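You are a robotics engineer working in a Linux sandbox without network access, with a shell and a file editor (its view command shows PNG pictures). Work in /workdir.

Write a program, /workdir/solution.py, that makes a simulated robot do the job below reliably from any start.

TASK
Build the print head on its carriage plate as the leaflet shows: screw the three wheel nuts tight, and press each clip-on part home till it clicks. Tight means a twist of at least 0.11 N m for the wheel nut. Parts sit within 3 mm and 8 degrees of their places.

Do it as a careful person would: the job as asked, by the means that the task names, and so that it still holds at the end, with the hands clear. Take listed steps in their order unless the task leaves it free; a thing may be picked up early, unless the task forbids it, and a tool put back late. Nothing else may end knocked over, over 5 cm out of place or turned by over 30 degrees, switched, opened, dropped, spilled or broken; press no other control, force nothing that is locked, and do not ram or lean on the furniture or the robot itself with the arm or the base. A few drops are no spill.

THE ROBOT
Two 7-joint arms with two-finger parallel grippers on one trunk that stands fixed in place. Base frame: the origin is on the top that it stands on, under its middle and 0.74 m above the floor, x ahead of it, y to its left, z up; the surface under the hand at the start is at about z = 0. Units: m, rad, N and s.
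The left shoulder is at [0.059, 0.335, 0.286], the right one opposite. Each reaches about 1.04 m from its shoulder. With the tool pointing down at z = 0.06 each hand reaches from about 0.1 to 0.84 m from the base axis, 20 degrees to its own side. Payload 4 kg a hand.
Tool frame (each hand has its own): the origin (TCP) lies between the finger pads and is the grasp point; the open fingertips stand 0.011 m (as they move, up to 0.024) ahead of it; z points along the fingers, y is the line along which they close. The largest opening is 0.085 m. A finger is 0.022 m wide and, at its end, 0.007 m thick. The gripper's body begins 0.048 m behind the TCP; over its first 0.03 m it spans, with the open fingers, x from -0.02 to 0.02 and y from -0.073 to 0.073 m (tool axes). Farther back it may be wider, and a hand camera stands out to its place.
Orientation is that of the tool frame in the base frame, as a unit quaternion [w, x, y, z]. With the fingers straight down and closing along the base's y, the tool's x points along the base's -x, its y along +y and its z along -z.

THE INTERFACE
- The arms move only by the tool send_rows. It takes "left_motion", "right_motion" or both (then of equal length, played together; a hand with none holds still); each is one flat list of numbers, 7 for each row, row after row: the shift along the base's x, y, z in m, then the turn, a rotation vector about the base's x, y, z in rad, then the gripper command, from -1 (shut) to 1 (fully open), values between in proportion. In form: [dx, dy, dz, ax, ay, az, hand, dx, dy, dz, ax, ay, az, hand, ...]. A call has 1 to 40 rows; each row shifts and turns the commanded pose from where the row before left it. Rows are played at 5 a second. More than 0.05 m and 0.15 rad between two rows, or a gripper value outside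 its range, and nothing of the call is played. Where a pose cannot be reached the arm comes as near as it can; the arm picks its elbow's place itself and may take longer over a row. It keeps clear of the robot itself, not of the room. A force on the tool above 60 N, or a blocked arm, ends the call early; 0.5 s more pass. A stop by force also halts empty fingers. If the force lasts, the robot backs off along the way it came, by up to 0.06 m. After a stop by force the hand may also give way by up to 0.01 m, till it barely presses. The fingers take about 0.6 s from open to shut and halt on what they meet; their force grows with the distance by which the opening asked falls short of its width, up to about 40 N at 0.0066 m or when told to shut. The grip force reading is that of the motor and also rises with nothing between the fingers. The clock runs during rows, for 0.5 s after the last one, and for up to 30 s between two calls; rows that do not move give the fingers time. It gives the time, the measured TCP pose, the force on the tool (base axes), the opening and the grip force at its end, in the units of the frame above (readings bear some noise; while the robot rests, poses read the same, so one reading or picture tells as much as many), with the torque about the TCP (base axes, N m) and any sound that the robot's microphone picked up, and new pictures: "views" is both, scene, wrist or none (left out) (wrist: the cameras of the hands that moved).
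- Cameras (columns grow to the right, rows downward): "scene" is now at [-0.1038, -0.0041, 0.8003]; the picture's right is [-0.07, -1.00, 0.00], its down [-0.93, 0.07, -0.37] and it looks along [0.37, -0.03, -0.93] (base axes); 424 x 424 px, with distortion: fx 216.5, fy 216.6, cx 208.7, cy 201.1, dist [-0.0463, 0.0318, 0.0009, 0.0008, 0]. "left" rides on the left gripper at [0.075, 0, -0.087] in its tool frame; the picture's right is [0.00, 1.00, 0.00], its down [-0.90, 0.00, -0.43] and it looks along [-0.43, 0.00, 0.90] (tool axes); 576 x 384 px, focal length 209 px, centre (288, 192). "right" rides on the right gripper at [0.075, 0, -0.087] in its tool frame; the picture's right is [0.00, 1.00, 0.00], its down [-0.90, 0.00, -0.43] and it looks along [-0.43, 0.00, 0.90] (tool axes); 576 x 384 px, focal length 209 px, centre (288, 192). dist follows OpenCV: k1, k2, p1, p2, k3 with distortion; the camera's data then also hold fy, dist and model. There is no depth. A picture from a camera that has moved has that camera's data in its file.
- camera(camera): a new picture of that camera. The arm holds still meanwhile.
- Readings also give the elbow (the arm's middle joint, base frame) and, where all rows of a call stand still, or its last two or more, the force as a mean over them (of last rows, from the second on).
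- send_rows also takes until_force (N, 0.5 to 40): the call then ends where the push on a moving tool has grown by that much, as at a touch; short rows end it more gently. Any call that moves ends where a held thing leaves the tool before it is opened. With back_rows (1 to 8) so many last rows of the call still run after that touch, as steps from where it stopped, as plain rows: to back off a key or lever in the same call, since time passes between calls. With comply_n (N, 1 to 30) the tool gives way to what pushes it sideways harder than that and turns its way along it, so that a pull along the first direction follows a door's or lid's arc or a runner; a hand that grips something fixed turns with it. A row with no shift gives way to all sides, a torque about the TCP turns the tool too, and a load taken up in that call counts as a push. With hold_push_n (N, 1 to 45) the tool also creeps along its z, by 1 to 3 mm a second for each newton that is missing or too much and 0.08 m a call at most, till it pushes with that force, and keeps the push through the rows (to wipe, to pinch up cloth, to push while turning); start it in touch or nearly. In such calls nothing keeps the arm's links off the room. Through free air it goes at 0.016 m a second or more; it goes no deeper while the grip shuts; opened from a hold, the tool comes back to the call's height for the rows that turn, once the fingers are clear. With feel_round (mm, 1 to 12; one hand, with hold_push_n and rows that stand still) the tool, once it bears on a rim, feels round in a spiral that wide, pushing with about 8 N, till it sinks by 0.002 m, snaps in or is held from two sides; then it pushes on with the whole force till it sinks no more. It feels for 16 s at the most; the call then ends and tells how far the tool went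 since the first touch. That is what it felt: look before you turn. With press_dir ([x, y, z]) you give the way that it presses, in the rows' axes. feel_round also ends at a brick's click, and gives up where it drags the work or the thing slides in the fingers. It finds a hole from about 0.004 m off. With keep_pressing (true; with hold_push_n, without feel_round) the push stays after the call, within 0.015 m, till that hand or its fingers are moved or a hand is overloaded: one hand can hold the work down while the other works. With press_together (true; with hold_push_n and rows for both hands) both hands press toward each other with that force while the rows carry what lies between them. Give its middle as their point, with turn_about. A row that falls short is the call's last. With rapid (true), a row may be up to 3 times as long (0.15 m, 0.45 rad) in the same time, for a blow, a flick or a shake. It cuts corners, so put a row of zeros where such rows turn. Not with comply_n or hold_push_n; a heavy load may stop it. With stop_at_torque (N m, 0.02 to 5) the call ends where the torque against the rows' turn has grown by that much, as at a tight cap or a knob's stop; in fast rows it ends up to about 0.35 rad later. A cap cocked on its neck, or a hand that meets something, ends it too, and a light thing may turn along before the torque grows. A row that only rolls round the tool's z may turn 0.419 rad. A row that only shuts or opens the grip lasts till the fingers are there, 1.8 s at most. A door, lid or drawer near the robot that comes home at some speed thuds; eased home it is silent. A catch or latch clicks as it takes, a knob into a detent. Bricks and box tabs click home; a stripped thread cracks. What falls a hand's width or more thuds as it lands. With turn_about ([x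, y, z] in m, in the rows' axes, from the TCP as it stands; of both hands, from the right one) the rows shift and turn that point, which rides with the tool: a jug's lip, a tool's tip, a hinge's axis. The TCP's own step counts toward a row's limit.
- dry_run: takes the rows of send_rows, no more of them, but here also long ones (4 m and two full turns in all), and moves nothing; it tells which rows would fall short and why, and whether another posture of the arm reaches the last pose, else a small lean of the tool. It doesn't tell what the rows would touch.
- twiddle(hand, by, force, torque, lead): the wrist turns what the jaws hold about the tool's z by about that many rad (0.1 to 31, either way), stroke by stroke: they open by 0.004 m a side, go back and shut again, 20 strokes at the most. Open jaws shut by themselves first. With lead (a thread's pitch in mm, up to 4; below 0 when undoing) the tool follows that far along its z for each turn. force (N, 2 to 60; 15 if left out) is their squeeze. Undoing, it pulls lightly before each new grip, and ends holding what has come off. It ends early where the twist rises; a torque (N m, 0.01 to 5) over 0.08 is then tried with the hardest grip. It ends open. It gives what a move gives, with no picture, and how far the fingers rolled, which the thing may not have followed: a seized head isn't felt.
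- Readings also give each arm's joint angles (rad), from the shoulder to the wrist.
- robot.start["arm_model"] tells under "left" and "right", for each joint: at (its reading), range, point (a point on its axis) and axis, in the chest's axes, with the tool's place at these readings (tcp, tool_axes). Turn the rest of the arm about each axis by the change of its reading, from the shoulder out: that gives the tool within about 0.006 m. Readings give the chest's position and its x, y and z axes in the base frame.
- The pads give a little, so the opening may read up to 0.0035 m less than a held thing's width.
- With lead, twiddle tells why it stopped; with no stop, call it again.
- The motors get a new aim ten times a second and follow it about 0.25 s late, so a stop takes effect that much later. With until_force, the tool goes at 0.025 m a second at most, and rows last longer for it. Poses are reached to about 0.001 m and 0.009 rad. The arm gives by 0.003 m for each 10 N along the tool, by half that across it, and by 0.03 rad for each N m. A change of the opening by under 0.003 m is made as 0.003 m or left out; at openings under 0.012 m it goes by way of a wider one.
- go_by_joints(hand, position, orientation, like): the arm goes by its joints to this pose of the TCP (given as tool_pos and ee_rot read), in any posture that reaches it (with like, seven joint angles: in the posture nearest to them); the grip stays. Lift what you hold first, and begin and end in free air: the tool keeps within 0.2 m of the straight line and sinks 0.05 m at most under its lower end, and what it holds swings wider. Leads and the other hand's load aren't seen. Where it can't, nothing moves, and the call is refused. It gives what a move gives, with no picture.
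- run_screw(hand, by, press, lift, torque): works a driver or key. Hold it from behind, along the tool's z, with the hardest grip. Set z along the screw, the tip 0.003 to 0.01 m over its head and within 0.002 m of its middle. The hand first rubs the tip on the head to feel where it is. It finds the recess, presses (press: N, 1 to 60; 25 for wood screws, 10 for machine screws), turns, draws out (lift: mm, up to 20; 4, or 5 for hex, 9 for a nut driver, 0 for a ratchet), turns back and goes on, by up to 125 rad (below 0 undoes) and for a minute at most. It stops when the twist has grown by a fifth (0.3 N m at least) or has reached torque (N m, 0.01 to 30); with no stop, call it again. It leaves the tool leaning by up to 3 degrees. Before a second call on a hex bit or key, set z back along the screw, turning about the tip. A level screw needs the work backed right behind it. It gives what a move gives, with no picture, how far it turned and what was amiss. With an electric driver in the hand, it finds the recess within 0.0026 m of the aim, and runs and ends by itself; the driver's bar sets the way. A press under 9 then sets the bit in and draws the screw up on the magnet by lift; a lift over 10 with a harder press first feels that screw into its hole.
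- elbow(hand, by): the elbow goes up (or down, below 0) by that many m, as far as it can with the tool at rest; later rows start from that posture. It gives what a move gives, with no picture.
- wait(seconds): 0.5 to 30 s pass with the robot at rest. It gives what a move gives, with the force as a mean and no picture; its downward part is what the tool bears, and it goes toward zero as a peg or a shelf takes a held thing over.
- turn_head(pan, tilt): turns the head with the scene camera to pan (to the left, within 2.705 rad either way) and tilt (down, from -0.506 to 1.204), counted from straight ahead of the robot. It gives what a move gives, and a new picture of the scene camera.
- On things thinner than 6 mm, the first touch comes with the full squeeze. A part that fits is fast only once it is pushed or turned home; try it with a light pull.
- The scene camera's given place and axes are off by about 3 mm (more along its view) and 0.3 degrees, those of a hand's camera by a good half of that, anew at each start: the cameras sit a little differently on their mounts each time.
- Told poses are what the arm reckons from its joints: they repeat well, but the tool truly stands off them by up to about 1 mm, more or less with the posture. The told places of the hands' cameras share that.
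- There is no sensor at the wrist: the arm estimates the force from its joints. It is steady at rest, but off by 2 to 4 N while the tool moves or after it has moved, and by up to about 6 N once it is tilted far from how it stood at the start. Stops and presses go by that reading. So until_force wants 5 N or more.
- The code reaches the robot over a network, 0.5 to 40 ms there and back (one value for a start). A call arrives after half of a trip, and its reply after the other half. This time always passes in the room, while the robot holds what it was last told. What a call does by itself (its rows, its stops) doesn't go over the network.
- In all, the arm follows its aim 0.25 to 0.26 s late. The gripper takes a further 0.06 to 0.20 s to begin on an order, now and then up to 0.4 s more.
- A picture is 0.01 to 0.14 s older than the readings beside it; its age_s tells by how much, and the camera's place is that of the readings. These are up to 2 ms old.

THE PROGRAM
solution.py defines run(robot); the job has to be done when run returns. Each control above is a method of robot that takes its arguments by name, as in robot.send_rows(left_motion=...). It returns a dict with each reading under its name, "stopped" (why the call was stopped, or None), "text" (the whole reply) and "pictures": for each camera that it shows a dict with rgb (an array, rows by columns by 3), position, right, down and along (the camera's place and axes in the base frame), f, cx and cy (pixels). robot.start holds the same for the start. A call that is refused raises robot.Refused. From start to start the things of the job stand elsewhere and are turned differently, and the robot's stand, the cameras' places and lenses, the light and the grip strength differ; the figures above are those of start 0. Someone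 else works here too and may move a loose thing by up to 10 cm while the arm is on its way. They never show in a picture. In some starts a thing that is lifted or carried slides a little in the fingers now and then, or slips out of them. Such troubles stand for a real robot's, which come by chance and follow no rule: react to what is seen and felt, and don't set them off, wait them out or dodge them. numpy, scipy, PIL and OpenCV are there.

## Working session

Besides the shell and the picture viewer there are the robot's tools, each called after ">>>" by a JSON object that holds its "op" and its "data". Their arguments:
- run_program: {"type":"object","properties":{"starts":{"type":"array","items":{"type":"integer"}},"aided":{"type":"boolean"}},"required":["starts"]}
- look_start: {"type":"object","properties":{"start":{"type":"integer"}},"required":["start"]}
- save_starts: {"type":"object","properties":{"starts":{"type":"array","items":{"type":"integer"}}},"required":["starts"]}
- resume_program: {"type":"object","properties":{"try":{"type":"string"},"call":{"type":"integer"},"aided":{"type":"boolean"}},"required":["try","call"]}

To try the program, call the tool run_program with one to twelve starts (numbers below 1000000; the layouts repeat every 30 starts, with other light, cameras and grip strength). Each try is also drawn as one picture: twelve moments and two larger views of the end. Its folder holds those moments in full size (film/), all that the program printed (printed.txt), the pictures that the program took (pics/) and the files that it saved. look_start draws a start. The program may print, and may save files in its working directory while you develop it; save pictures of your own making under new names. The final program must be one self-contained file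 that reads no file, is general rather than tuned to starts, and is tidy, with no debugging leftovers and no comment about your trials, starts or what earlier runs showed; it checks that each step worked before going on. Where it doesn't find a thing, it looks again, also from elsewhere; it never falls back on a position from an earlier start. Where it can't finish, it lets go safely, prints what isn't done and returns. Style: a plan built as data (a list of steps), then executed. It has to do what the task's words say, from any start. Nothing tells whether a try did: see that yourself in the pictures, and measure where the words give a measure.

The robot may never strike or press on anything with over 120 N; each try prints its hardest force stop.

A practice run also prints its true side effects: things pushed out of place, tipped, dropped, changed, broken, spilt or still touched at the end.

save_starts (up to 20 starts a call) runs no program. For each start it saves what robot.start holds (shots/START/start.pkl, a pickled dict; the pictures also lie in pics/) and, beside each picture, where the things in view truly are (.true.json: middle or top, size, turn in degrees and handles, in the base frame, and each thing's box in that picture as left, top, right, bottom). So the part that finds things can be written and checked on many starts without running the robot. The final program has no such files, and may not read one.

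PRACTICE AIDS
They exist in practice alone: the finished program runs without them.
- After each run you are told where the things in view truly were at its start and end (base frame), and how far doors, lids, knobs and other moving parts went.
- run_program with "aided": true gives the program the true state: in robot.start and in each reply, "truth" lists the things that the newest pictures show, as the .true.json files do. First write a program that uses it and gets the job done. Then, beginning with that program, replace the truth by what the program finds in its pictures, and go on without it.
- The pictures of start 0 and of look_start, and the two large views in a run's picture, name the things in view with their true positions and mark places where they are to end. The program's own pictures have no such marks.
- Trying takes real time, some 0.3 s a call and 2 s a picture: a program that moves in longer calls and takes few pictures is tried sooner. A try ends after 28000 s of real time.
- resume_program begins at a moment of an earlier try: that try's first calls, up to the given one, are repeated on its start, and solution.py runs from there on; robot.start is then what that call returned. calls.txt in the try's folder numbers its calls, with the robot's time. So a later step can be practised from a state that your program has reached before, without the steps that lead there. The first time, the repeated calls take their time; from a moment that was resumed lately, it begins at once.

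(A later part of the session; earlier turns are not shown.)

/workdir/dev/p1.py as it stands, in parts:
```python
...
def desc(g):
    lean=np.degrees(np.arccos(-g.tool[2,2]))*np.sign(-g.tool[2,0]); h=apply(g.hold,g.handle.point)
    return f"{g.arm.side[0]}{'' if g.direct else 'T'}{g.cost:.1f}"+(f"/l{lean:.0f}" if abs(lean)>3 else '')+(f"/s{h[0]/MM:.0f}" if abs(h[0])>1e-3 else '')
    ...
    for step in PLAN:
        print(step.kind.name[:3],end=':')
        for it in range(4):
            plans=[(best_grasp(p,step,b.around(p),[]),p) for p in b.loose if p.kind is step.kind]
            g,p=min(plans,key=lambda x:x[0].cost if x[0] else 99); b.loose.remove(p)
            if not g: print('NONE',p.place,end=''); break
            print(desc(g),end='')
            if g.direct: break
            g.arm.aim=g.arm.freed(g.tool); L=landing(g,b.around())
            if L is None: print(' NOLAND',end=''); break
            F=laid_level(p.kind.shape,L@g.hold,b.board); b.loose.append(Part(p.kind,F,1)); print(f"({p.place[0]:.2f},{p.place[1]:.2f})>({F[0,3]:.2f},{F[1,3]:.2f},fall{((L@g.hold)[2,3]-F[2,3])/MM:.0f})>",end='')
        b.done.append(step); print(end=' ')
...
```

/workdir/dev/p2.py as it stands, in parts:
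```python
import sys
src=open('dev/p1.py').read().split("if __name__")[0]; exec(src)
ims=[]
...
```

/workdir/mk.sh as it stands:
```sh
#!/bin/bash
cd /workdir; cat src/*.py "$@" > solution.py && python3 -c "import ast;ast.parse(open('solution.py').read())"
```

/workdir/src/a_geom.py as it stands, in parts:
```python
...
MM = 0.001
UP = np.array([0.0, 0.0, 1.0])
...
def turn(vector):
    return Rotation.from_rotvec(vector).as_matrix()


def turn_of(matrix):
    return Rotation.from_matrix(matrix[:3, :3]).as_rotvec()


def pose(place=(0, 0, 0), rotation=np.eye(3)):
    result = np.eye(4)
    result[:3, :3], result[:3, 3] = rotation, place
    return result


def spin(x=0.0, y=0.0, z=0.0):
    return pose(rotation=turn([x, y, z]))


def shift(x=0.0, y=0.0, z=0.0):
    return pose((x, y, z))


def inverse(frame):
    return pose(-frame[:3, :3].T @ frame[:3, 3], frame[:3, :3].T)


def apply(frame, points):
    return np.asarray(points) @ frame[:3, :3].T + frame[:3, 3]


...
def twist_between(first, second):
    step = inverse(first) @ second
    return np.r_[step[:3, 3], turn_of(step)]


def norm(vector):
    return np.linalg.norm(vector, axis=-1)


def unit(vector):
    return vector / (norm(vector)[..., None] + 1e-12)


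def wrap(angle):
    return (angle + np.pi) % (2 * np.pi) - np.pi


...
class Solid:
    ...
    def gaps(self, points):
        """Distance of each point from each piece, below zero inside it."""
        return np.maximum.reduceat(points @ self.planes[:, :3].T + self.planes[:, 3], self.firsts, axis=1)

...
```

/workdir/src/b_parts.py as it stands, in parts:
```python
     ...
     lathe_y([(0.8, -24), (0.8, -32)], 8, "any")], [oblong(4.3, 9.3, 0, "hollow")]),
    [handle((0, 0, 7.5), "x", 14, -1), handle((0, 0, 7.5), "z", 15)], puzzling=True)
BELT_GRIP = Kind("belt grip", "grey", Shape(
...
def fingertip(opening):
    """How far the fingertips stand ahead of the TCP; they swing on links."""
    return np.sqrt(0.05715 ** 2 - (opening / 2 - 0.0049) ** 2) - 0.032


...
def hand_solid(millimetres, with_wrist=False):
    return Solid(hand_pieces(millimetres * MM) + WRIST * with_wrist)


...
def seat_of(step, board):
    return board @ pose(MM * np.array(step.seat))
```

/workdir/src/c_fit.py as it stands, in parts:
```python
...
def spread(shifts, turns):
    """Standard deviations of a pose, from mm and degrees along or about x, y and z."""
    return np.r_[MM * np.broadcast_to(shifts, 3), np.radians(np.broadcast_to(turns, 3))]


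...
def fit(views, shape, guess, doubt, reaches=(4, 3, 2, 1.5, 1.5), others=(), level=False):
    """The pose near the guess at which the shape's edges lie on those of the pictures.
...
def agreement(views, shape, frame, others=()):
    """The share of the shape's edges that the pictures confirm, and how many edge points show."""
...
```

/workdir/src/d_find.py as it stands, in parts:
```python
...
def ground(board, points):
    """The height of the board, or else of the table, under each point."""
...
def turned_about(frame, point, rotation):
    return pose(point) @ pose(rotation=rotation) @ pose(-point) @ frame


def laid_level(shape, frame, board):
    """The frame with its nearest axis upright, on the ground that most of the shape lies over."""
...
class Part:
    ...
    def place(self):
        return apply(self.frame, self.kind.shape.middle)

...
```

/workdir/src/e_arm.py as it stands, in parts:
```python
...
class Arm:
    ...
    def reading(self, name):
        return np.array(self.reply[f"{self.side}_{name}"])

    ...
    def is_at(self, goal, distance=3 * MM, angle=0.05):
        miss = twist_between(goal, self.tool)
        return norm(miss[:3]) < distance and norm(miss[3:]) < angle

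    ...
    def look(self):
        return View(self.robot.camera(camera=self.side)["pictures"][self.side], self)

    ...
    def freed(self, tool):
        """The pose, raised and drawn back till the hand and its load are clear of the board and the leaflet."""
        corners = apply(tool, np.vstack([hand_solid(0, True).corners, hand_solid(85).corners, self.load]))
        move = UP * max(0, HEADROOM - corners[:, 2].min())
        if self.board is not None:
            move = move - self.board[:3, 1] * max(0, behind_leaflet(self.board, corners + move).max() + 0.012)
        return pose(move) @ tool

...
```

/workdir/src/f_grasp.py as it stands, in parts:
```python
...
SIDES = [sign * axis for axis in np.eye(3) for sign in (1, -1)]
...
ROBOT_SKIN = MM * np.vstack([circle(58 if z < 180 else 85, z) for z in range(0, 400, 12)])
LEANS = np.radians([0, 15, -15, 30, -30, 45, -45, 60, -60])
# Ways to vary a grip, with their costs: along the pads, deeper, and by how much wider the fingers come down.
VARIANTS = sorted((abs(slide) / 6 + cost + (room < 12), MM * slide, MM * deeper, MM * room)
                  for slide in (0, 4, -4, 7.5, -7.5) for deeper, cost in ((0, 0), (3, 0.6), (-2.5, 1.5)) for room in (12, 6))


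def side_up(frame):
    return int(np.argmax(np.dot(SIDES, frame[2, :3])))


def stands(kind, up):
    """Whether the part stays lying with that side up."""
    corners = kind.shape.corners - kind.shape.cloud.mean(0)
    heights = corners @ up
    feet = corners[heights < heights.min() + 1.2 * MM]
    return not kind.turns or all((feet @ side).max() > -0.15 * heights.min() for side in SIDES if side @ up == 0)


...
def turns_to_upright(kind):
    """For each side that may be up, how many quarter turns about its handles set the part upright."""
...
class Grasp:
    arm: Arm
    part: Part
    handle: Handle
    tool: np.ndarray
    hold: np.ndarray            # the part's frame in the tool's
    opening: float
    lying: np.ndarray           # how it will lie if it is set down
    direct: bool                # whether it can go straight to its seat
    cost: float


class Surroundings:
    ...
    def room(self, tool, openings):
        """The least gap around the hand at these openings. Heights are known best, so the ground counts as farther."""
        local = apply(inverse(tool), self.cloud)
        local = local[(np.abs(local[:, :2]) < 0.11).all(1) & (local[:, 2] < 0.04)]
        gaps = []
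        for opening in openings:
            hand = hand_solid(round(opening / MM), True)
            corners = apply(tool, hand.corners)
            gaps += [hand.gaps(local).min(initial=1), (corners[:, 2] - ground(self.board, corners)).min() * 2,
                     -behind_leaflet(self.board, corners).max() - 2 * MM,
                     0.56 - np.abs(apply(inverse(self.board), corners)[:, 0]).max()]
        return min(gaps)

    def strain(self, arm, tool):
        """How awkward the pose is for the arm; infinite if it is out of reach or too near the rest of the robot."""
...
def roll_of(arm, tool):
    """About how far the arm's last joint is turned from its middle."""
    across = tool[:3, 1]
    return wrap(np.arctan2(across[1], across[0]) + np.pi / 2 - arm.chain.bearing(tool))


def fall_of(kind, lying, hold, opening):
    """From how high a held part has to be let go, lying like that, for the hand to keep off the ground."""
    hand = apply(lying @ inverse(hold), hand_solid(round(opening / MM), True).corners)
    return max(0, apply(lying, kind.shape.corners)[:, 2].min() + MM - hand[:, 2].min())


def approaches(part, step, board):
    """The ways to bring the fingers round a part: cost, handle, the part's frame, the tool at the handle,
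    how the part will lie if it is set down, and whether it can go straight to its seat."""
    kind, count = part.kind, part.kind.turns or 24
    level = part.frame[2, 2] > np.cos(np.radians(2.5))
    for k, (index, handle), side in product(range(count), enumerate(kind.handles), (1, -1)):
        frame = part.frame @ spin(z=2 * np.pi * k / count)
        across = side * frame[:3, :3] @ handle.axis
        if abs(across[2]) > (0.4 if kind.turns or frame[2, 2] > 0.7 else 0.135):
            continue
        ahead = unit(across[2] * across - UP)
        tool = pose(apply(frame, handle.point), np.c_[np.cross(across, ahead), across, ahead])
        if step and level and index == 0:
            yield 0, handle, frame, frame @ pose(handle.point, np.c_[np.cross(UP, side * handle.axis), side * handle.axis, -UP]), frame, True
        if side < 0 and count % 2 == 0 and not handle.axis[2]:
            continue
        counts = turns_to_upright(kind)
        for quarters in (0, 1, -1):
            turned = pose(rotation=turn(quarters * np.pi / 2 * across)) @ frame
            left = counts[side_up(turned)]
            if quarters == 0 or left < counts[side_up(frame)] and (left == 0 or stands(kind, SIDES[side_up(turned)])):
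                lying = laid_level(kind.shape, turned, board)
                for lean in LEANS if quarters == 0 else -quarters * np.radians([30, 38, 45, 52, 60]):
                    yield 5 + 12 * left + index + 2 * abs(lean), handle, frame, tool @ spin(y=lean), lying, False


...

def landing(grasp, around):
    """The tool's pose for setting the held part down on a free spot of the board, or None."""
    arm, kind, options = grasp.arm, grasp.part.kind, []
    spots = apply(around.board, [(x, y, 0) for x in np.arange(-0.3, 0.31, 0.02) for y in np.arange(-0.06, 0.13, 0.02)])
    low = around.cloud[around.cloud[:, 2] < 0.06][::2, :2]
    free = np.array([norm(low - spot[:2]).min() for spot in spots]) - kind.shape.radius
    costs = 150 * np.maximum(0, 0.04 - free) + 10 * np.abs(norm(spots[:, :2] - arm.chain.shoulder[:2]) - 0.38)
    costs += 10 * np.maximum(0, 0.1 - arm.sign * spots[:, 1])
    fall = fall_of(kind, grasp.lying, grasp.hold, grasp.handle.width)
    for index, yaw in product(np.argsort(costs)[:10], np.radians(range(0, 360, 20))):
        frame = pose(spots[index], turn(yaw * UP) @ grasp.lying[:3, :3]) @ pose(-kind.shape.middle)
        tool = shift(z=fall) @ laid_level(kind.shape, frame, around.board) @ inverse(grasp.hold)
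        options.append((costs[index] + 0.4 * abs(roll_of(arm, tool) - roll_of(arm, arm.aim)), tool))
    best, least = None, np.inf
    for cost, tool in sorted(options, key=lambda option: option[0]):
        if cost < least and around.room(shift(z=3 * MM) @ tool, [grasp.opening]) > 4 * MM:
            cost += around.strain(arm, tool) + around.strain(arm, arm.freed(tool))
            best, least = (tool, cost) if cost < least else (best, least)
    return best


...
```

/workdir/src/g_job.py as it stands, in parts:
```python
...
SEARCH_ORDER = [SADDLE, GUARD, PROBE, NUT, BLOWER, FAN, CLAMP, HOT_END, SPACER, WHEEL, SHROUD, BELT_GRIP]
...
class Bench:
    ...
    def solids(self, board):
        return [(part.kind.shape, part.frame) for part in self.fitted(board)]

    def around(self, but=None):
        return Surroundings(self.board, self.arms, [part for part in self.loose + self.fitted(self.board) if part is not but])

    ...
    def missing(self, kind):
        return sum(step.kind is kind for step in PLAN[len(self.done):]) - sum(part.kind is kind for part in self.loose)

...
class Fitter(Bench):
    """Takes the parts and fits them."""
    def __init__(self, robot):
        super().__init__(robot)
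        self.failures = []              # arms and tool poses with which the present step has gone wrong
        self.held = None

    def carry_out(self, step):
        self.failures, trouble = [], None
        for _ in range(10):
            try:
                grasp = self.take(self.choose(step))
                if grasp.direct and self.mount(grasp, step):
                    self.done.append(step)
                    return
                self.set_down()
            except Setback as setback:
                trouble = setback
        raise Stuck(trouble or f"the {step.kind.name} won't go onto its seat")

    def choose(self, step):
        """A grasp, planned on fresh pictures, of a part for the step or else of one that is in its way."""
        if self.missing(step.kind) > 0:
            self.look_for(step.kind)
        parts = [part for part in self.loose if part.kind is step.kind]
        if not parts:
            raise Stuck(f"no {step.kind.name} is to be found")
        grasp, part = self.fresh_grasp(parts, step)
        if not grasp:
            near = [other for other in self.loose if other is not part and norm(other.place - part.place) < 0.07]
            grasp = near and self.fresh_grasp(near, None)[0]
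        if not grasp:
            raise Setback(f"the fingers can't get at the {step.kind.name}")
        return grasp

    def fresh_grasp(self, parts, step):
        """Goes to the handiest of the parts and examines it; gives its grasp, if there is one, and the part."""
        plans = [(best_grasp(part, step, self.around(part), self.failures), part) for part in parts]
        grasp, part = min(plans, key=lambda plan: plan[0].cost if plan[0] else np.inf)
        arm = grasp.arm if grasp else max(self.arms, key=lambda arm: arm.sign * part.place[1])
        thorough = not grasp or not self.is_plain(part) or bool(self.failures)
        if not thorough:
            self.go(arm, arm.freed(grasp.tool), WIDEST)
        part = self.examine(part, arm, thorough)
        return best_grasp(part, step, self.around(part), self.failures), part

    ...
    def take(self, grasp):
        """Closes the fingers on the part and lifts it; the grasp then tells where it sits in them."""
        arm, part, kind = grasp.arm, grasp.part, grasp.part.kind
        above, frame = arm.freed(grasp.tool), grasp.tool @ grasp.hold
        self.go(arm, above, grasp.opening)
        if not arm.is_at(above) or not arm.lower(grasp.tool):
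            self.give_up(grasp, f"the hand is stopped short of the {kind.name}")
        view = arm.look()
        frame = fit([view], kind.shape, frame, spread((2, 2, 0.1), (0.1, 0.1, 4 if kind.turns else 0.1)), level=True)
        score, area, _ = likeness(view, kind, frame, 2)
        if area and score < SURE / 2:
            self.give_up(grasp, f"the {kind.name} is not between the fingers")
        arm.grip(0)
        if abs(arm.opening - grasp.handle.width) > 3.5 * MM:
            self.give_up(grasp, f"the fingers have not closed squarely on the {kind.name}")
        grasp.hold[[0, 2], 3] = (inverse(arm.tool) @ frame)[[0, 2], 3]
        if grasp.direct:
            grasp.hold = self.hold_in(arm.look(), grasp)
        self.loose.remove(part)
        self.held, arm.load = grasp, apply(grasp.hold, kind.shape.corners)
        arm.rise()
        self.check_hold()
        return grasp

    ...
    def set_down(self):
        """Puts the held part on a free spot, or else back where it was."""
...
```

View /workdir/v.png

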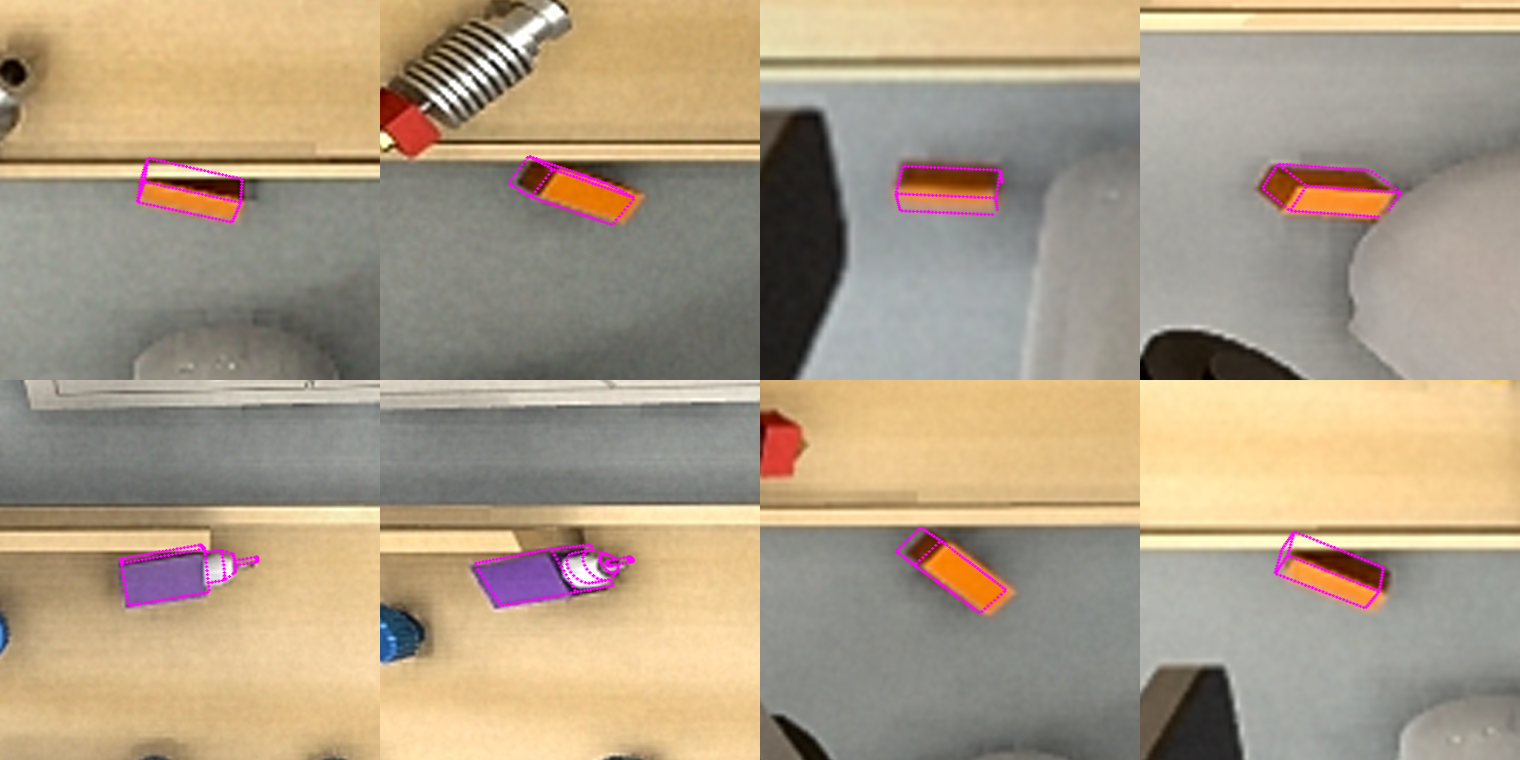

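```bash
cd /workdir && export OPENBLAS_NUM_THREADS=1 && python3 - <<'EOF'
p='src/f_grasp.py'; s=open(p).read()
s=s.replace('''LEANS = np.radians([0, 15, -15, 30, -30, 45, -45, 60, -60])
''','''LEANS = np.radians(np.arange(-60, 61, 7.5))
''')
s=s.replace('''VARIANTS = sorted((abs(slide) / 6 + cost + (room < 12), MM * slide, MM * deeper, MM * room)
                  for slide in (0, 4, -4, 7.5, -7.5) for deeper, cost in ((0, 0), (3, 0.6), (-2.5, 1.5)) for room in (12, 6))
''','''VARIANTS = sorted(((slide / 7) ** 2 + cost + (wider < 12), MM * slide, MM * deeper, MM * wider)
                  for slide in (0, 4, -4, 7.5, -7.5, 11, -11) for deeper, cost in ((0, 0), (3, 0.6), (-2.5, 1.5))
                  for wider in (12, 6))
''')
old=s[s.index("def approaches(part, step, board):"):s.index("def landing(grasp, around):")]
new='''# A way to bring the fingers round a part: the frame that the part has once they are shut, the tool with its
# TCP at the handle, and how the part will lie when it is set down (None if it goes straight to its seat).
Approach = namedtuple("Approach", "cost handle frame tool lying")


def equivalents(part):
    count = part.kind.turns or 24
    return [part.frame @ spin(z=2 * np.pi * k / count) for k in range(count)]


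def direct_approaches(part):
    handle = part.kind.handles[0]
    if part.frame[2, 2] > np.cos(np.radians(2.5)):
        for frame, across in product(equivalents(part), (handle.axis, -handle.axis)):
            yield Approach(0, handle, frame, frame @ pose(handle.point, np.c_[np.cross(UP, across), across, -UP]), None)


def other_approaches(part, board):
    """Those that only move the part, or turn it a quarter turn nearer to upright. The fingers may come a little
    askew and square it up as they shut."""
    kind, counts = part.kind, turns_to_upright(part.kind)
    askew = (0, 0.28, -0.28) if kind.turns else (0,)
    for frame, (index, handle), side, yaw in product(equivalents(part), enumerate(kind.handles), (1, -1), askew):
        frame = turned_about(frame, apply(frame, handle.point), turn(yaw * UP))
        across = side * frame[:3, :3] @ handle.axis
        twice = side < 0 and kind.turns != 1 and not handle.axis[2]
        if twice or abs(across[2]) > (0.4 if kind.turns or frame[2, 2] > 0.7 else 0.135):
            continue
        ahead = unit(across[2] * across - UP)
        tool = pose(apply(frame, handle.point), np.c_[np.cross(across, ahead), across, ahead])
        for quarters in (0, 1, -1):
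            turned = pose(rotation=turn(quarters * np.pi / 2 * across)) @ frame
            left = counts[side_up(turned)]
            if quarters == 0 or left < counts[side_up(frame)] and (left == 0 or stands(kind, SIDES[side_up(turned)])):
                lying = laid_level(kind.shape, turned, board)
                for lean in LEANS[np.abs(LEANS + quarters * np.pi / 2) < 1.05]:
                    yield Approach(12 * left + index + 2 * abs(lean) + 10 * abs(yaw), handle, frame, tool @ spin(y=lean), lying)


def cheapest_grasp(part, approaches, seat, around, failures, limit):
    """The cheapest grasp from these approaches that is clear of everything and costs less than the limit, or None."""
    shape, options, best = part.kind.shape, [], None
    for arm in around.arms:
        present, idle = roll_of(arm, arm.aim), arm.is_at(arm.park, 0.02, 0.2)
        for approach in approaches:
            tool, roll = approach.tool, roll_of(arm, approach.tool)
            seated = 0 if seat is None else roll_of(arm, seat @ inverse(approach.frame) @ tool)
            cost = approach.cost + 0.25 * (abs(roll - seated) + abs(roll - present)) + 0.3 * abs(seated)
            cost += 10 * max(0, -arm.sign * tool[1, 3]) + 0.7 * idle
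            cost += sum(3 for other, failed in failures if other is arm and norm(failed[:3, 3] - tool[:3, 3]) < 0.04
                        and np.trace(failed[:3, :3].T @ tool[:3, :3]) > 2.88)
            options.append((cost, arm, approach))

    for cost, arm, (_, handle, frame, tool, lying) in sorted(options, key=lambda option: option[0]):
        middle = tool @ shift(z=handle.depth - fingertip(handle.width))
        for stop in [middle, arm.freed(middle)] + ([] if seat is None else [seat @ inverse(frame) @ middle]):
            cost += around.strain(arm, stop) if cost < limit else 0
        for extra, slide, deeper, wider in VARIANTS:
            if cost + extra >= limit:
                break
            tool, openings = middle @ shift(x=slide, z=deeper), (handle.width + wider, handle.width + 2 * MM)
            hold = inverse(tool) @ frame
            fall = 0 if lying is None else fall_of(part.kind, lying, hold, handle.width)
            if fall > 7 * MM or abs(slide) > 8 * MM and not part.kind.turns or any(
                    hand_solid(round(opening / MM), True).gaps(apply(inverse(tool) @ there, shape.cloud)).min() < 0.3 * MM
                    for opening, there in zip(openings, (part.frame, frame))):
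                continue
            room = around.room(tool, openings)
            total = cost + extra + max(0, 4 - room / MM) + 0.4 * fall / MM
            if room > MM and total < limit and (seat is None or around.room(seat @ inverse(hold), openings) > 0.5 * MM):
                best, limit = Grasp(arm, part, handle, tool, hold, openings[0], lying, total), total
    return best


def best_grasp(part, seat, around, failures, detour):
    """The best way to take the part straight to the seat or, at the extra cost of a detour, to set it down where
    it lies better; None if there is neither."""
    direct = None if seat is None else cheapest_grasp(part, list(direct_approaches(part)), seat, around, failures, np.inf)
    if direct and direct.cost <= detour:
        return direct
    others = [approach._replace(cost=approach.cost + detour) for approach in other_approaches(part, around.board)]
    return cheapest_grasp(part, others, None, around, failures, direct.cost if direct else np.inf) or direct


'''
s=s.replace(old,new)
s=s.replace('''    lying: np.ndarray           # how it will lie if it is set down
    direct: bool                # whether it can go straight to its seat
    cost: float
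''','''    lying: np.ndarray           # how it will lie when it is set down; None if it goes straight to its seat
    cost: float

    @property
    def direct(self):
        return self.lying is None
''')
s=s.replace('''    fall = fall_of(kind, grasp.lying, grasp.hold, grasp.handle.width)
''','''    lying = grasp.tool @ grasp.hold if grasp.direct else grasp.lying
    fall = fall_of(kind, lying, grasp.hold, grasp.handle.width)
''').replace("turn(yaw * UP) @ grasp.lying[:3, :3])","turn(yaw * UP) @ lying[:3, :3])")
s=s.replace("+ 10 * np.abs(norm(spots[:, :2] - arm.chain.shoulder[:2]) - 0.38)","+ 20 * np.abs(norm(spots[:, :2] - arm.chain.shoulder[:2]) - 0.39)")
open(p,'w').write(s)
p='src/b_parts.py'; s=open(p).read()
s=s.replace('''[handle((0, 0, 7.5), "x", 14, -1), handle((0, 0, 7.5), "z", 15)], puzzling=True)''','''[handle((0, 0, 7.5), "x", 14, -1), handle((0, 0, 7.5), "z", 15), handle((0, -19, 8), "x", 10, 2)], puzzling=True)''')
open(p,'w').write(s)
p='src/g_job.py'; s=open(p).read()
s=s.replace('''        self.held = None

    def carry_out(self, step):
        self.failures, trouble = [], None
''','''        self.detour = 0                 # the cost of setting a part down on the way; it grows each time
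        self.held = None

    def carry_out(self, step):
        self.failures, self.detour, trouble = [], 5, None
''').replace('''                self.set_down()
            except Setback as setback:''','''                self.detour += 3
                self.set_down()
            except Setback as setback:''')
s=s.replace("self.fresh_grasp(parts, step)","self.fresh_grasp(parts, seat_of(step, self.board))").replace("def fresh_grasp(self, parts, step):","def fresh_grasp(self, parts, seat):")
s=s.replace("best_grasp(part, step, self.around(part), self.failures)","best_grasp(part, seat, self.around(part), self.failures, self.detour)")
s=s.replace('''        above, frame = arm.freed(grasp.tool), grasp.tool @ grasp.hold
''','''        above = arm.freed(grasp.tool)
''').replace("frame = fit([view], kind.shape, frame, spread((2, 2, 0.1), (0.1, 0.1, 4 if","frame = fit([view], kind.shape, part.frame, spread((2, 2, 0.1), (0.1, 0.1, 4 if")
s=s.replace('''        grasp.hold[[0, 2], 3] = (inverse(arm.tool) @ frame)[[0, 2], 3]
''','''        moved = apply(frame, kind.shape.middle) - part.place + grasp.tool[:3, 3] - arm.tool[:3, 3]
        grasp.hold = pose(moved @ arm.tool[:3, :3] * (1, 0, 1)) @ grasp.hold
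''')
open(p,'w').write(s)
p='dev/p1.py'; s=open(p).read()
s=s.replace("best_grasp(p,step,b.around(p),[])","best_grasp(p,seat_of(step,b.board),b.around(p),[],5+3*it)")
s=s.replace("            print(desc(g),end='')\n","            print(desc(g) if g.cost>3 or it else '',end='')\n").replace(''' print(f"({p.place[0]:.2f},{p.place[1]:.2f})>({F[0,3]:.2f},{F[1,3]:.2f},fall{((L@g.hold)[2,3]-F[2,3])/MM:.0f})>",end='')''',''' print(f"({p.place[0]:.2f},{p.place[1]:.2f})>",end='')''')
s=s.replace("print(step.kind.name[:3],end=':')","print(step.kind.name[:2],end=':')")
open(p,'w').write(s)
EOF
(python3 dev/p1.py 0 3 7 10 14 15 > /tmp/o1.txt 2>&1 & python3 dev/p1.py 17 19 23 27 28 29 > /tmp/o2.txt 2>&1; wait); cat /tmp/o1.txt /tmp/o2.txt | sed -E 's/ [a-z]{2}:( |$)/ /g; s/ [a-z]{2}:( |$)/ /g; s/ [a-z]{2}:( |$)/ /g'
```

```text
== 0 sp:r5.2 sp:lT11.9/l45/s7(0.08,0.24)>l0.5 sa:l4.0 cl:rT6.5/l15/s4(0.23,-0.32)>r0.5 sh:rT5.3/l-16(0.30,-0.36)>r0.7 bl:r5.1/s7 [3s]
== 3 sp:r3.2/s4 sp:lT10.5/l45/s4(0.14,0.25)>l0.4 nu:lT6.6/l30(0.30,0.35)>l0.7 sa:l6.9 ho:l3.1 cl:rT5.9/l15/s4(0.24,-0.30)>r0.5 sh:rT5.2(0.32,-0.35)>r0.6 gu:rT5.9/l8/s4(0.30,-0.29)>r0.4 bl:r4.7/s8 be:l3.3 [6s]
== 7 sp:r3.8/s-4 sp:lT7.1/l23/s7(0.10,0.16)>l0.4 nu:lT18.1/l8(0.35,0.39)>lT10.2/l38(0.40,0.14)>l0.3 ho:l3.2 cl:rT11.2/l30/s7(0.19,-0.28)>r1.0 gu:rT6.6/l15/s4(0.30,-0.33)>r0.8 be:l3.8 [7s]
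== 10 sp:r3.5 sp:lT7.1/l15/s7(0.27,0.45)>l0.2 sp:lT9.2/l45/s4(0.13,0.32)>l0.4 ho:lT5.8/l15(0.13,-0.01)>l0.4 pr:lT12.6/s-11(0.47,0.34)>l1.5 [17s]
== 14 sp:r3.0 sp:lT7.0/l15/s7(0.11,0.10)>l0.4 nu:lT22.6/s-7(0.51,0.21)>lT10.1/l38(0.38,0.11)>l0.4 sa:rT6.0/l15/s4(0.13,-0.16)>r0.5 ho:l4.5 cl:rT9.8/l23/s7(0.19,-0.32)>r0.5 [9s]
== 15 sp:lT6.9/l15/s7(0.10,0.11)>l0.5 sp:lT7.3/l23/s7(0.09,0.06)>l0.4 wh:rT7.3/l30/s7(0.12,-0.24)>l0.4 sa:l5.8 ho:rT6.2/l30(0.18,-0.34)>l1.2 cl:rT6.9/l30/s4(0.05,-0.43)>r0.5 sh:rT6.4/s4(0.44,-0.43)>l0.6 gu:rT5.8/l8/s4(0.26,-0.45)>r0.6 bl:rT6.5/s-7(0.33,-0.46)>l2.2/s-7 be:rT9.0/l-15/s-7(0.45,-0.05)>l0.7 [31s]
== 17 sp:r6.8/s-4 sp:lT7.0/l23/s7(0.22,0.31)>l0.5 sp:lT7.1/l15/s7(0.07,0.13)>l0.4 ho:rT7.5/l30(0.06,-0.11)>r1.3 cl:rT10.6/l38/s4(0.09,-0.26)>r0.6 bl:r3.4/s-8 [8s]
== 19 sp:lT6.7/l15/s7(0.26,0.30)>l0.5 wh:lT7.5/l38/s7(0.14,0.30)>l0.5 ho:l6.4 cl:rT7.2/l30/s4(0.18,-0.31)>r0.5 bl:r3.3/s8 be:l3.9 [7s]
== 23 sp:lT6.7/l15/s7(0.23,0.37)>l0.4 sp:lT11.7/l38/s4(0.21,0.23)>l0.3 sp:NONE [0.15 0.32 0.01] wh:lT6.5/l8/s4(0.26,0.43)>l0.6 wh:lT6.5/l8/s4(0.27,0.29)>l0.7 wh:lT6.7/l15/s7(0.23,0.30)>l0.7 cl:rT9.2/l30(0.21,-0.17)>r1.0 sh:rT5.3/l-20(0.31,-0.26)>r0.8 bl:r5.9/s-7 pr:r5.6 [13s]
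== 27 sp:lT8.0/l30/s4(0.22,0.31)>l0.4 sp:lT10.9/l38/s4(0.19,0.27)>l0.4 wh:r6.4 wh:lT7.2/l30/s7(0.12,0.24)>l0.4 nu:lT6.6/l15/s4(0.29,0.40)>l0.3 cl:l5.0/s-4 be:r3.5 [16s]
== 28 sp:lT8.3/l38/s4(0.22,0.30)>l0.7 wh:r5.4/s4 sa:rT9.8/l30/s11(0.09,-0.19)>r1.4 ho:rT9.6/l30/s11(0.15,-0.26)>r1.2 cl:rT7.7/l30/s4(0.19,-0.38)>r0.9 fa:rT7.2/l45/s4(0.24,-0.38)>r0.9 gu:rT5.8/l8/s4(0.30,-0.34)>r0.8 bl:rT6.9/l15/s7(0.27,-0.27)>r2.5/s7 pr:lT6.0/l15(0.29,0.28)>l1.4 [14s]
== 29 sp:r3.8/s-4 sp:lT12.5/l45/s4(0.13,0.26)>l0.4 wh:lT6.8/l15/s7(0.08,0.14)>l0.4 nu:lT5.4/l8(0.30,0.30)>l0.3 nu:lT5.4/l8(0.30,0.26)>l0.4 nu:lT6.9/l15/s-4(0.29,0.38)>l0.3 ho:rT7.1/l18/s4(0.19,-0.20)>r1.0 cl:rT7.7/l38/s4(0.13,-0.27)>r0.6 bl:r3.6/s7 be:r3.4 [15s]
```

```bash
cd /workdir && export OPENBLAS_NUM_THREADS=1 && python3 - <<'EOF'
p='src/f_grasp.py'; s=open(p).read()
s=s.replace('''for deeper, cost in ((0, 0), (3, 0.6), (-2.5, 1.5))
                  for wider in (12, 6))''','''for wider in (12, 6)
                  for deeper, cost in ((0, 0), (3, 0.6), (-1.2, 0.5), (-2.5, 1.5)))''')
s=s.replace("(corners[:, 2] - ground(self.board, corners)).min() * 2,","(corners[:, 2] - ground(self.board, corners)).min() * 3,")
open(p,'w').write(s)
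EOF
cat > dev/log.py <<'EOF'


# ================= development logging (not part of the final file)
import pickle,time,traceback
np.set_printoptions(precision=2,suppress=True,linewidth=220)
NAMES={'spacer':'wheel spacer','wheel':'carriage wheel','nut':'wheel nut','saddle':'hot end saddle','hot end':'hot end','clamp':'hot end clamp','shroud':'fan shroud','fan':'hot end fan','guard':'fan guard','blower':'part blower','probe':'bed probe','belt grip':'belt grip'}
class D: f=None; calls=[]; t=0; truth=[]; notes=[]; fitter=None
def log(*a): print(f'[{len(D.calls)} {D.t:.0f}s c{time.process_time():.0f}]',*a,file=D.f,flush=True)
def show(T): return np.r_[T[:3,3]/MM,np.degrees(turn_of(T))]
class Proxy:
    def __init__(s,r): s.r=r; s.start=r.start; s.Refused=r.Refused
    def __getattr__(s,n):
        def f(**k):
            try: o=getattr(s.r,n)(**k)
            except s.Refused as e: D.calls.append((n,k,str(e))); log('REFUSED',n,e); raise
            d={a:b for a,b in o.items() if a!='pictures'}; d['pictures']={c:{a:b for a,b in p.items() if a!='rgb'} for c,p in o.get('pictures',{}).items()}
            D.calls.append((n,k,d)); D.t=o.get('time_s',D.t)
            if o.get('truth'): D.truth=o['truth']
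            x=[l for l in o['text'].split('\n') if l and not l.startswith(('left_','right_','time_s','chest','head','truth','pictures','stopped: None'))]
            x=' | '.join(x)
            if n!='camera' and x and not(k.get('until_force') and x.startswith('stopped: stopped in row') and '|' not in x and len(x)<110): log('   ~',n,x[:330])
            return o
        return f
def vs_truth(p):
    ts=[t for t in D.truth if t['name']==NAMES[p.kind.name]]
    if not ts: return ''
    t=min(ts,key=lambda t:norm(p.place-t['centre'])); e=wrap(np.radians(t['yaw']-np.degrees(np.arctan2(p.frame[1,0],p.frame[0,0])))*p.kind.turns)/max(p.kind.turns,1)
    return f"| truth off {(p.place-t['centre'])/MM} yaw {np.degrees(e):.0f} tilt {t['tilt']}"
def dpart(p): return f"{p.kind.name} {p.place/MM} up {p.frame[2,:3]} score {p.score:.2f}"
def dgrasp(g):
    h=apply(g.hold,g.handle.point)
    return f"{g.arm.side} {'direct' if g.direct else 'DETOUR up->'+str(g.lying[2,:3])} cost {g.cost:.1f} lean {np.degrees(np.arccos(min(1,-g.tool[2,2])))*np.sign(-g.tool[2,0]):.0f} slide {h[0]/MM:.1f} depth {(fingertip(g.handle.width)-h[2])/MM:.1f} w {g.handle.width/MM:.0f} open {g.opening/MM:.0f}"
def hook(cls,name,after=None,before=None):
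    old=getattr(cls,name) if cls else globals()[name]
    def new(*a,**k):
        if before: before(*a,**k)
        r=old(*a,**k)
        if after: after(r,*a,**k)
        return r
    if cls: setattr(cls,name,new)
    else: globals()[name]=new
def note(x): D.notes.append(x); log('!!',x)
hook(Fitter,'carry_out',before=lambda s,st:(setattr(D,'fitter',s),log('=====',len(s.done),st.kind.name)))
hook(Bench,'set_up',after=lambda r,s:[log('board',a.side,show(a.board),'trim',show(a.trim)) for a in s.arms]+[log('found',dpart(p)) for p in s.loose]+[note('missing '+k.name) for k in SEARCH_ORDER if s.missing(k)])
hook(Bench,'look_for',before=lambda s,k,*a:log('look_for',k.name),after=lambda r,s,k,*a:log('  now',[dpart(p) for p in s.loose if p.kind is k]))
hook(Bench,'survey',before=lambda s,t:log('survey',t))
hook(Bench,'look_around',after=lambda r,*a:log('looked around',len(r)))
hook(Bench,'examine',after=lambda r,s,p,a,t:log('examined',dpart(r),'moved',round(norm(r.place-p.place)/MM,1),vs_truth(r)))
hook(Fitter,'take',before=lambda s,g:log('take',dgrasp(g)),after=lambda r,s,g:log('  width',g.arm.opening,'joints',g.arm.reading('joint angles')))
hook(Fitter,'set_down',before=lambda s:log('set down'),after=lambda r,s:log('  at',dpart(s.loose[-1])))
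def _hold(r,s,v,g):
    sh=g.part.kind.shape; F=v.tool@r; tilt=fit([v],sh,F,spread((1.5,1.5,0.05),0.05+6*g.handle.axis),(3,2,1.5,1.5))
    log('  hold',(r-g.hold)[:3,3]/MM,'y',round(apply(r,g.handle.point)[1]/MM,2),'agree %.2f/%d'%agreement([v],sh,F),'like %.2f'%likeness(v,g.part.kind,F)[0],'tilted',show(inverse(F)@tilt),'%.2f'%agreement([v],sh,tilt)[0])
hook(Fitter,'hold_in',after=_hold)
hook(Fitter,'line_up',after=lambda r,s,g,st:note('slid '+st.kind.name) if r is None else (log('  seat',show(inverse(seat_of(st,g.arm.board))@r)),setattr(D,'goal',r@inverse(g.hold))))
def _rel(a): return f"rel {(a.tool[:3,3]-D.goal[:3,3])/MM} F {a.reading('ft_force')} clicks {a.clicks} w {a.opening}"
hook(Arm,'push',after=lambda r,a,d,f:log('  push',f,_rel(a)))
hook(Arm,'feel_round',after=lambda r,a,f:(note('feel'),log('  feel',f,_rel(a))))
hook(Arm,'lower',after=lambda r,a,g:log('  lower',r,(a.tool[:3,3]-g[:3,3])/MM,'turn',np.degrees(twist_between(g,a.tool)[3:])))
hook(Arm,'travel',after=lambda r,a,g,o=None:None if a.is_at(g) else log('  !travel off',a.side,show(g)[:3],(a.tool[:3,3]-g[:3,3])/MM,np.degrees(twist_between(g,a.tool)[3:]),a.reading('joint angles')))
hook(Arm,'swing_home',before=lambda a:log('swing',a.side,a.reading('joint angles')))
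hook(Fitter,'press_top',after=lambda r,s,g,se,h,f:log('  press_top',f,round(r,2)))
hook(Fitter,'tighten',after=lambda r,s,g,se,h:log('  tightened',_rel(g.arm)))
hook(Setback,'__init__',before=lambda s,m:note(m))
_like=likeness
def likeness(v,k,F,reach=1):
    r=_like(v,k,F,reach)
    if sys._getframe(1).f_code.co_name=='take': log('  last look %.2f area %d'%r[:2])
    return r
import sys
_sits=Fitter.sits
def sits(s,arm,step):
    r=_sits(s,arm,step)
    if not hasattr(s,'seen_on_seat'):
        v=arm.look(); S=seat_of(step,arm.board); o=s.solids(arm.board); sh=step.kind.shape
        F=fit([v],sh,S,spread((1.5,1.5,0.1),(0.1,0.1,3 if step.kind.turns else 0.1)),others=o)
        log('  sits',show(inverse(S)@F),'agree %.2f/%d'%agreement([v],sh,F,o),'like %.2f'%likeness(v,step.kind,F)[0],vs_truth(Part(step.kind,S,1)))
    return r
Fitter.sits=sits
_run=run
def run(robot):
    D.f=open('log.txt','w'); t0=time.time()
    try: _run(Proxy(robot))
    except Exception: log(traceback.format_exc()); print('EXC',traceback.format_exc()[-300:])
    pickle.dump((dict(robot.start,pictures={}),D.calls),open('calls.pkl','wb'))
    print(f'sim {D.t:.0f}s real {time.time()-t0:.0f}s cpu {time.process_time():.0f}s calls {len(D.calls)}',D.notes)
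EOF
cat > dev/nonut.py <<'EOF'
Fitter.tighten=lambda s,g,seat,h: True
EOF
./mk.sh dev/log.py dev/nonut.py && python3 dev/p1.py 23 27 | sed -E 's/ [a-z]{2}:( |$)/ /g; s/ [a-z]{2}:( |$)/ /g; s/ [a-z]{2}:( |$)/ /g'
```

```text
== 23 sp:lT6.1/l15(0.23,0.37)>l0.4 sp:lT10.7/l45/s4(0.21,0.23)>l0.3 sp:NONE [0.15 0.32 0.01] wh:lT6.0/l8/s4(0.26,0.43)>l0.6 wh:lT5.9/l15/s4(0.23,0.30)>l0.7 wh:lT5.9/l15/s4(0.27,0.29)>l0.7 cl:rT9.1/l30(0.21,-0.17)>r1.0 sh:rT5.3/l-20(0.31,-0.26)>r0.8 bl:r5.9/s-7 pr:r5.6 [11s]
== 27 sp:lT7.8/l45/s4(0.22,0.31)>l0.4 sp:lT10.9/l38/s4(0.19,0.27)>l0.4 wh:lT5.8/l8/s4(0.27,0.26)>l0.4 wh:lT6.9/l30/s4(0.12,0.24)>l0.4 nu:lT6.6/l15/s4(0.29,0.40)>l0.3 cl:l5.0/s-4 be:r3.5 [19s]
```

>>> {"op": "run_program", "data": {"starts": [22,0,7,19], "aided": true}}

```text
start 22: the program ran to its end; ended at 912 s after 560 calls; force stops 0; side effects: none; picture: runs/013_start22/film.png
truly, at the start (base frame, m): carriage wheel middle [0.318, 0.135, 0.014], turned -90.0 degrees; wheel spacer middle [0.243, 0.21, 0.014], turned 149.0 degrees; carriage wheel middle [0.318, 0.19, 0.014], turned -90.0 degrees; carriage wheel middle [0.355, 0.24, 0.014], turned -92.0 degrees; hot end middle [0.278, -0.202, 0.02], turned 108.0 degrees; wheel nut middle [0.424, 0.327, 0.016], turned 114.0 degrees; wheel nut middle [0.292, 0.274, 0.016], turned 35.0 degrees; wheel nut middle [0.435, 0.255, 0.016], turned -153.0 degrees; hot end saddle middle [0.269, -0.13, 0.025], turned -90.0 degrees; hot end clamp middle [0.233, -0.321, 0.015], turned -112.0 degrees; fan shroud middle [0.35, -0.137, 0.028], turned 43.0 degrees; hot end fan middle [0.358, -0.205, 0.014], turned 117.0 degrees; fan guard middle [0.31, -0.286, 0.014], turned 176.0 degrees; bed probe middle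 [0.374, 0.296, 0.017], turned -54.0 degrees; part blower middle [0.376, -0.272, 0.016], turned -164.0 degrees; belt grip middle [0.421, 0.025, 0.017], turned 13.0 degrees
truly, at the end (base frame, m): carriage wheel middle [0.376, 0.041, 0.028], turned -89.0 degrees; wheel spacer middle [0.376, -0.03, 0.018], turned 115.0 degrees; carriage wheel middle [0.337, 0.006, 0.028], turned -103.0 degrees; wheel spacer middle [0.336, 0.005, 0.018], turned -70.0 degrees; carriage wheel middle [0.376, -0.03, 0.028], turned -124.0 degrees; hot end middle [0.279, 0.005, 0.031], turned -90.0 degrees; wheel nut middle [0.377, -0.03, 0.045], turned 67.0 degrees; wheel nut middle [0.337, 0.005, 0.045], turned -5.0 degrees; wheel nut middle [0.376, 0.04, 0.045], turned -179.0 degrees; hot end saddle middle [0.281, 0.005, 0.029], turned -90.0 degrees; fan shroud middle [0.276, 0.005, 0.032], turned 90.0 degrees; fan guard middle [0.276, 0.005, 0.056], turned 180.0 degrees; bed probe middle [0.269, 0.055, 0.021], turned -90.0 degrees; part blower middle [0.27, -0.04, 0.02], turned -90.0 degrees; belt grip middle [0.334, 0.061, 0.021], turned -90.0 degrees; belt grip middle [0.398, -0.135, 0.017], turned -134.0 degrees
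Stopped: the belt grip is not between the fingers.
Not done: clip the belt grip.
sim 912s real 1052s cpu 49s calls 560 ['slid nut', 'the belt grip is not between the fingers', 'the belt grip is not between the fingers', 'the belt grip is not between the fingers', 'the belt grip is not between the fingers', 'the belt grip is not between the fingers', 'the belt grip is not between the fingers', 'the belt grip is not between the fingers', 'the belt grip is not between the fingers', 'the belt grip is not between the fingers']

start 0: the program ran to its end; ended at 917 s after 531 calls; force stops 0; side effects: none; picture: runs/013_start0/film.png
truly, at the start (base frame, m): wheel spacer middle [0.258, 0.135, 0.014], turned -90.0 degrees; carriage wheel middle [0.249, 0.196, 0.014], turned -36.0 degrees; carriage wheel middle [0.323, 0.205, 0.014], turned -117.0 degrees; carriage wheel middle [0.364, 0.294, 0.014], turned 140.0 degrees; hot end middle [0.245, -0.134, 0.02], turned -21.0 degrees; wheel nut middle [0.344, -0.146, 0.016], turned -38.0 degrees; wheel nut middle [0.429, 0.254, 0.016], turned 101.0 degrees; wheel nut middle [0.402, 0.339, 0.016], turned -25.0 degrees; hot end saddle middle [0.142, -0.115, 0.016], turned -88.0 degrees; hot end clamp middle [0.229, -0.315, 0.015], turned 87.0 degrees; fan shroud middle [0.298, -0.362, 0.023], turned 103.0 degrees; hot end fan middle [0.357, 0.128, 0.014], turned 159.0 degrees; fan guard middle [0.328, -0.275, 0.014], turned -82.0 degrees; bed probe middle [0.39, 0.201, 0.017], turned 46.0 degrees; part blower middle [0.451, -0.278, 0.016], turned -41.0 degrees; belt grip middle [0.431, -0.159, 0.017], turned -114.0 degrees
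truly, at the end (base frame, m): wheel spacer middle [0.376, -0.03, 0.018], turned -86.0 degrees; carriage wheel middle [0.376, -0.03, 0.028], turned -145.0 degrees; wheel nut middle [0.336, 0.005, 0.045], turned -98.0 degrees; fan shroud middle [0.275, 0.005, 0.032], turned 90.0 degrees; fan guard middle [0.275, 0.005, 0.056], turned -90.0 degrees; bed probe middle [0.269, 0.055, 0.021], turned -90.0 degrees; part blower middle [0.27, -0.04, 0.02], turned -91.0 degrees; belt grip middle [0.431, -0.159, 0.017], turned -114.0 degrees; belt grip middle [0.441, -0.021, 0.017], turned -137.0 degrees; yellow filament refill middle [0.653, -0.525, 0.075], turned -95.0 degrees; purple filament refill middle [0.653, -0.525, 0.025], turned -87.0 degrees; spiral vase middle [0.683, 0.47, 0.035], turned 90.0 degrees; spiral vase middle [0.668, 0.565, 0.058], turned 90.0 degrees; print head project board middle [0.348, 0.005, 0.017], turned -90.0 degrees
Stopped: the belt grip is not between the fingers.
Not done: clip the belt grip, clip the belt grip.
sim 917s real 1069s cpu 61s calls 531 ['feel', 'the probe is not where it was', 'the belt grip is not between the fingers', 'the belt grip is not between the fingers', 'the belt grip is not between the fingers', 'the belt grip is not between the fingers', 'the belt grip is not between the fingers', 'the belt grip is not between the fingers', 'the belt grip is not between the fingers', 'the belt grip is not between the fingers', 'the belt grip is not between the fingers', 'the belt grip is not between the fingers']

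start 7: the program ran to its end; ended at 1042 s after 607 calls; force stops 0; side effects: none; picture: runs/013_start7/film.png
truly, at the start (base frame, m): carriage wheel middle [0.318, 0.135, 0.014], turned -90.0 degrees; carriage wheel middle [0.324, 0.208, 0.014], turned 13.0 degrees; carriage wheel middle [0.302, 0.272, 0.014], turned -46.0 degrees; hot end middle [0.238, -0.178, 0.02], turned 1.0 degrees; wheel nut middle [0.403, 0.317, 0.016], turned -151.0 degrees; wheel nut middle [0.373, 0.146, 0.016], turned -94.0 degrees; wheel nut middle [0.352, 0.386, 0.01], turned -165.0 degrees; hot end saddle middle [0.269, -0.13, 0.025], turned -90.0 degrees; hot end clamp middle [0.187, -0.279, 0.006], turned 56.0 degrees; fan shroud middle [0.368, -0.135, 0.028], turned -90.0 degrees; hot end fan middle [0.371, -0.185, 0.014], turned -83.0 degrees; fan guard middle [0.3, -0.328, 0.014], turned 80.0 degrees; bed probe middle [0.44, 0.253, 0.017], turned -43.0 degrees; part blower middle [0.392, -0.268, 0.016], turned 147.0 degrees; belt grip middle [0.466, 0.131, 0.017], turned -84.0 degrees; belt grip middle [0.429, -0.088, 0.017], turned -164.0 degrees
truly, at the end (base frame, m): carriage wheel middle [0.376, -0.03, 0.028], turned -2.0 degrees; carriage wheel middle [0.336, 0.005, 0.028], turned -77.0 degrees; hot end middle [0.279, 0.004, 0.031], turned -90.0 degrees; wheel nut middle [0.376, -0.03, 0.045], turned -113.0 degrees; wheel nut middle [0.336, 0.005, 0.045], turned 159.0 degrees; hot end saddle middle [0.28, 0.005, 0.029], turned -90.0 degrees; hot end clamp middle [0.301, 0.005, 0.046], turned 90.0 degrees; fan shroud middle [0.275, 0.005, 0.032], turned -90.0 degrees; hot end fan middle [0.275, 0.005, 0.052], turned -90.0 degrees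; fan guard middle [0.275, 0.005, 0.056], turned 90.0 degrees; part blower middle [0.269, -0.041, 0.02], turned -89.0 degrees; belt grip middle [0.334, 0.061, 0.021], turned -90.0 degrees; belt grip middle [0.334, -0.051, 0.021], turned 90.0 degrees; yellow filament refill middle [0.653, -0.525, 0.075], turned -95.0 degrees; purple filament refill middle [0.653, -0.525, 0.025], turned -87.0 degrees; spiral vase middle [0.683, 0.47, 0.035], turned 90.0 degrees
The print head is built.
sim 1042s real 1201s cpu 59s calls 607 ['the spacer is not between the fingers', 'the spacer is not where it was', 'slid blower', 'the belt grip is not between the fingers', 'the belt grip is not between the fingers', 'the belt grip is not between the fingers', 'the belt grip is not between the fingers', 'the belt grip is not between the fingers', 'the belt grip is not between the fingers', 'the belt grip is not between the fingers', 'the belt grip is not between the fingers']

start 19: the program ran to its end; ended at 1443 s after 798 calls; force stops 0; side effects: none; picture: runs/013_start19/film.png
truly, at the start (base frame, m): wheel spacer middle [0.258, 0.185, 0.014], turned -90.0 degrees; carriage wheel middle [0.299, 0.243, 0.014], turned 44.0 degrees; wheel spacer middle [0.321, -0.038, 0.014], turned 116.0 degrees; carriage wheel middle [0.144, 0.301, 0.005], turned -88.0 degrees; wheel spacer middle [0.258, 0.295, 0.014], turned -90.0 degrees; carriage wheel middle [0.356, 0.336, 0.014], turned 38.0 degrees; hot end middle [0.139, -0.152, 0.011], turned 49.0 degrees; wheel nut middle [0.435, 0.341, 0.016], turned 50.0 degrees; wheel nut middle [0.365, 0.381, 0.016], turned 42.0 degrees; wheel nut middle [0.413, 0.384, 0.016], turned -170.0 degrees; hot end saddle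 middle [0.246, -0.124, 0.025], turned 170.0 degrees; hot end clamp middle [0.182, -0.311, 0.006], turned -89.0 degrees; fan shroud middle [0.403, -0.274, 0.028], turned -156.0 degrees; hot end fan middle [0.331, -0.123, 0.014], turned 93.0 degrees; fan guard middle [0.321, -0.277, 0.014], turned 15.0 degrees; bed probe middle [0.299, 0.445, 0.007], turned 110.0 degrees
truly, at the end (base frame, m): carriage wheel middle [0.377, 0.02, 0.028], turned 28.0 degrees; carriage wheel middle [0.337, 0.055, 0.028], turned -101.0 degrees; hot end middle [0.28, 0.055, 0.031], turned -90.0 degrees; wheel nut middle [0.377, 0.02, 0.045], turned 9.0 degrees; wheel nut middle [0.337, 0.055, 0.045], turned -25.0 degrees; hot end saddle middle [0.281, 0.055, 0.029], turned -90.0 degrees; hot end clamp middle [0.302, 0.054, 0.046], turned -90.0 degrees; fan shroud middle [0.276, 0.055, 0.032], turned -90.0 degrees; hot end fan middle [0.276, 0.055, 0.052], turned 90.0 degrees; fan guard middle [0.276, 0.055, 0.056], turned 90.0 degrees; bed probe middle [0.269, 0.104, 0.021], turned -90.0 degrees; part blower middle [0.27, 0.009, 0.02], turned -90.0 degrees; belt grip middle [0.334, 0.111, 0.021], turned 90.0 degrees; belt grip middle [0.335, -0.001, 0.021], turned 90.0 degrees; yellow filament refill middle [0.653, -0.475, 0.075], turned -95.0 degrees; purple filament refill middle [0.653, -0.475, 0.025], turned -87.0 degrees
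The print head is built.
sim 1443s real 1759s cpu 90s calls 798 ['the wheel is not where it was', 'feel', 'slid clamp', 'feel', 'feel', 'the hand is stopped short of the probe', 'feel', 'the belt grip is not between the fingers', 'the belt grip is not between the fingers', 'the belt grip is not between the fingers', 'the belt grip is not between the fingers', 'the belt grip is not between the fingers', 'the belt grip is not between the fingers', 'the belt grip is not between the fingers', 'the belt grip is not between the fingers', 'the belt grip is not between the fingers', 'the belt grip is not between the fingers']
```

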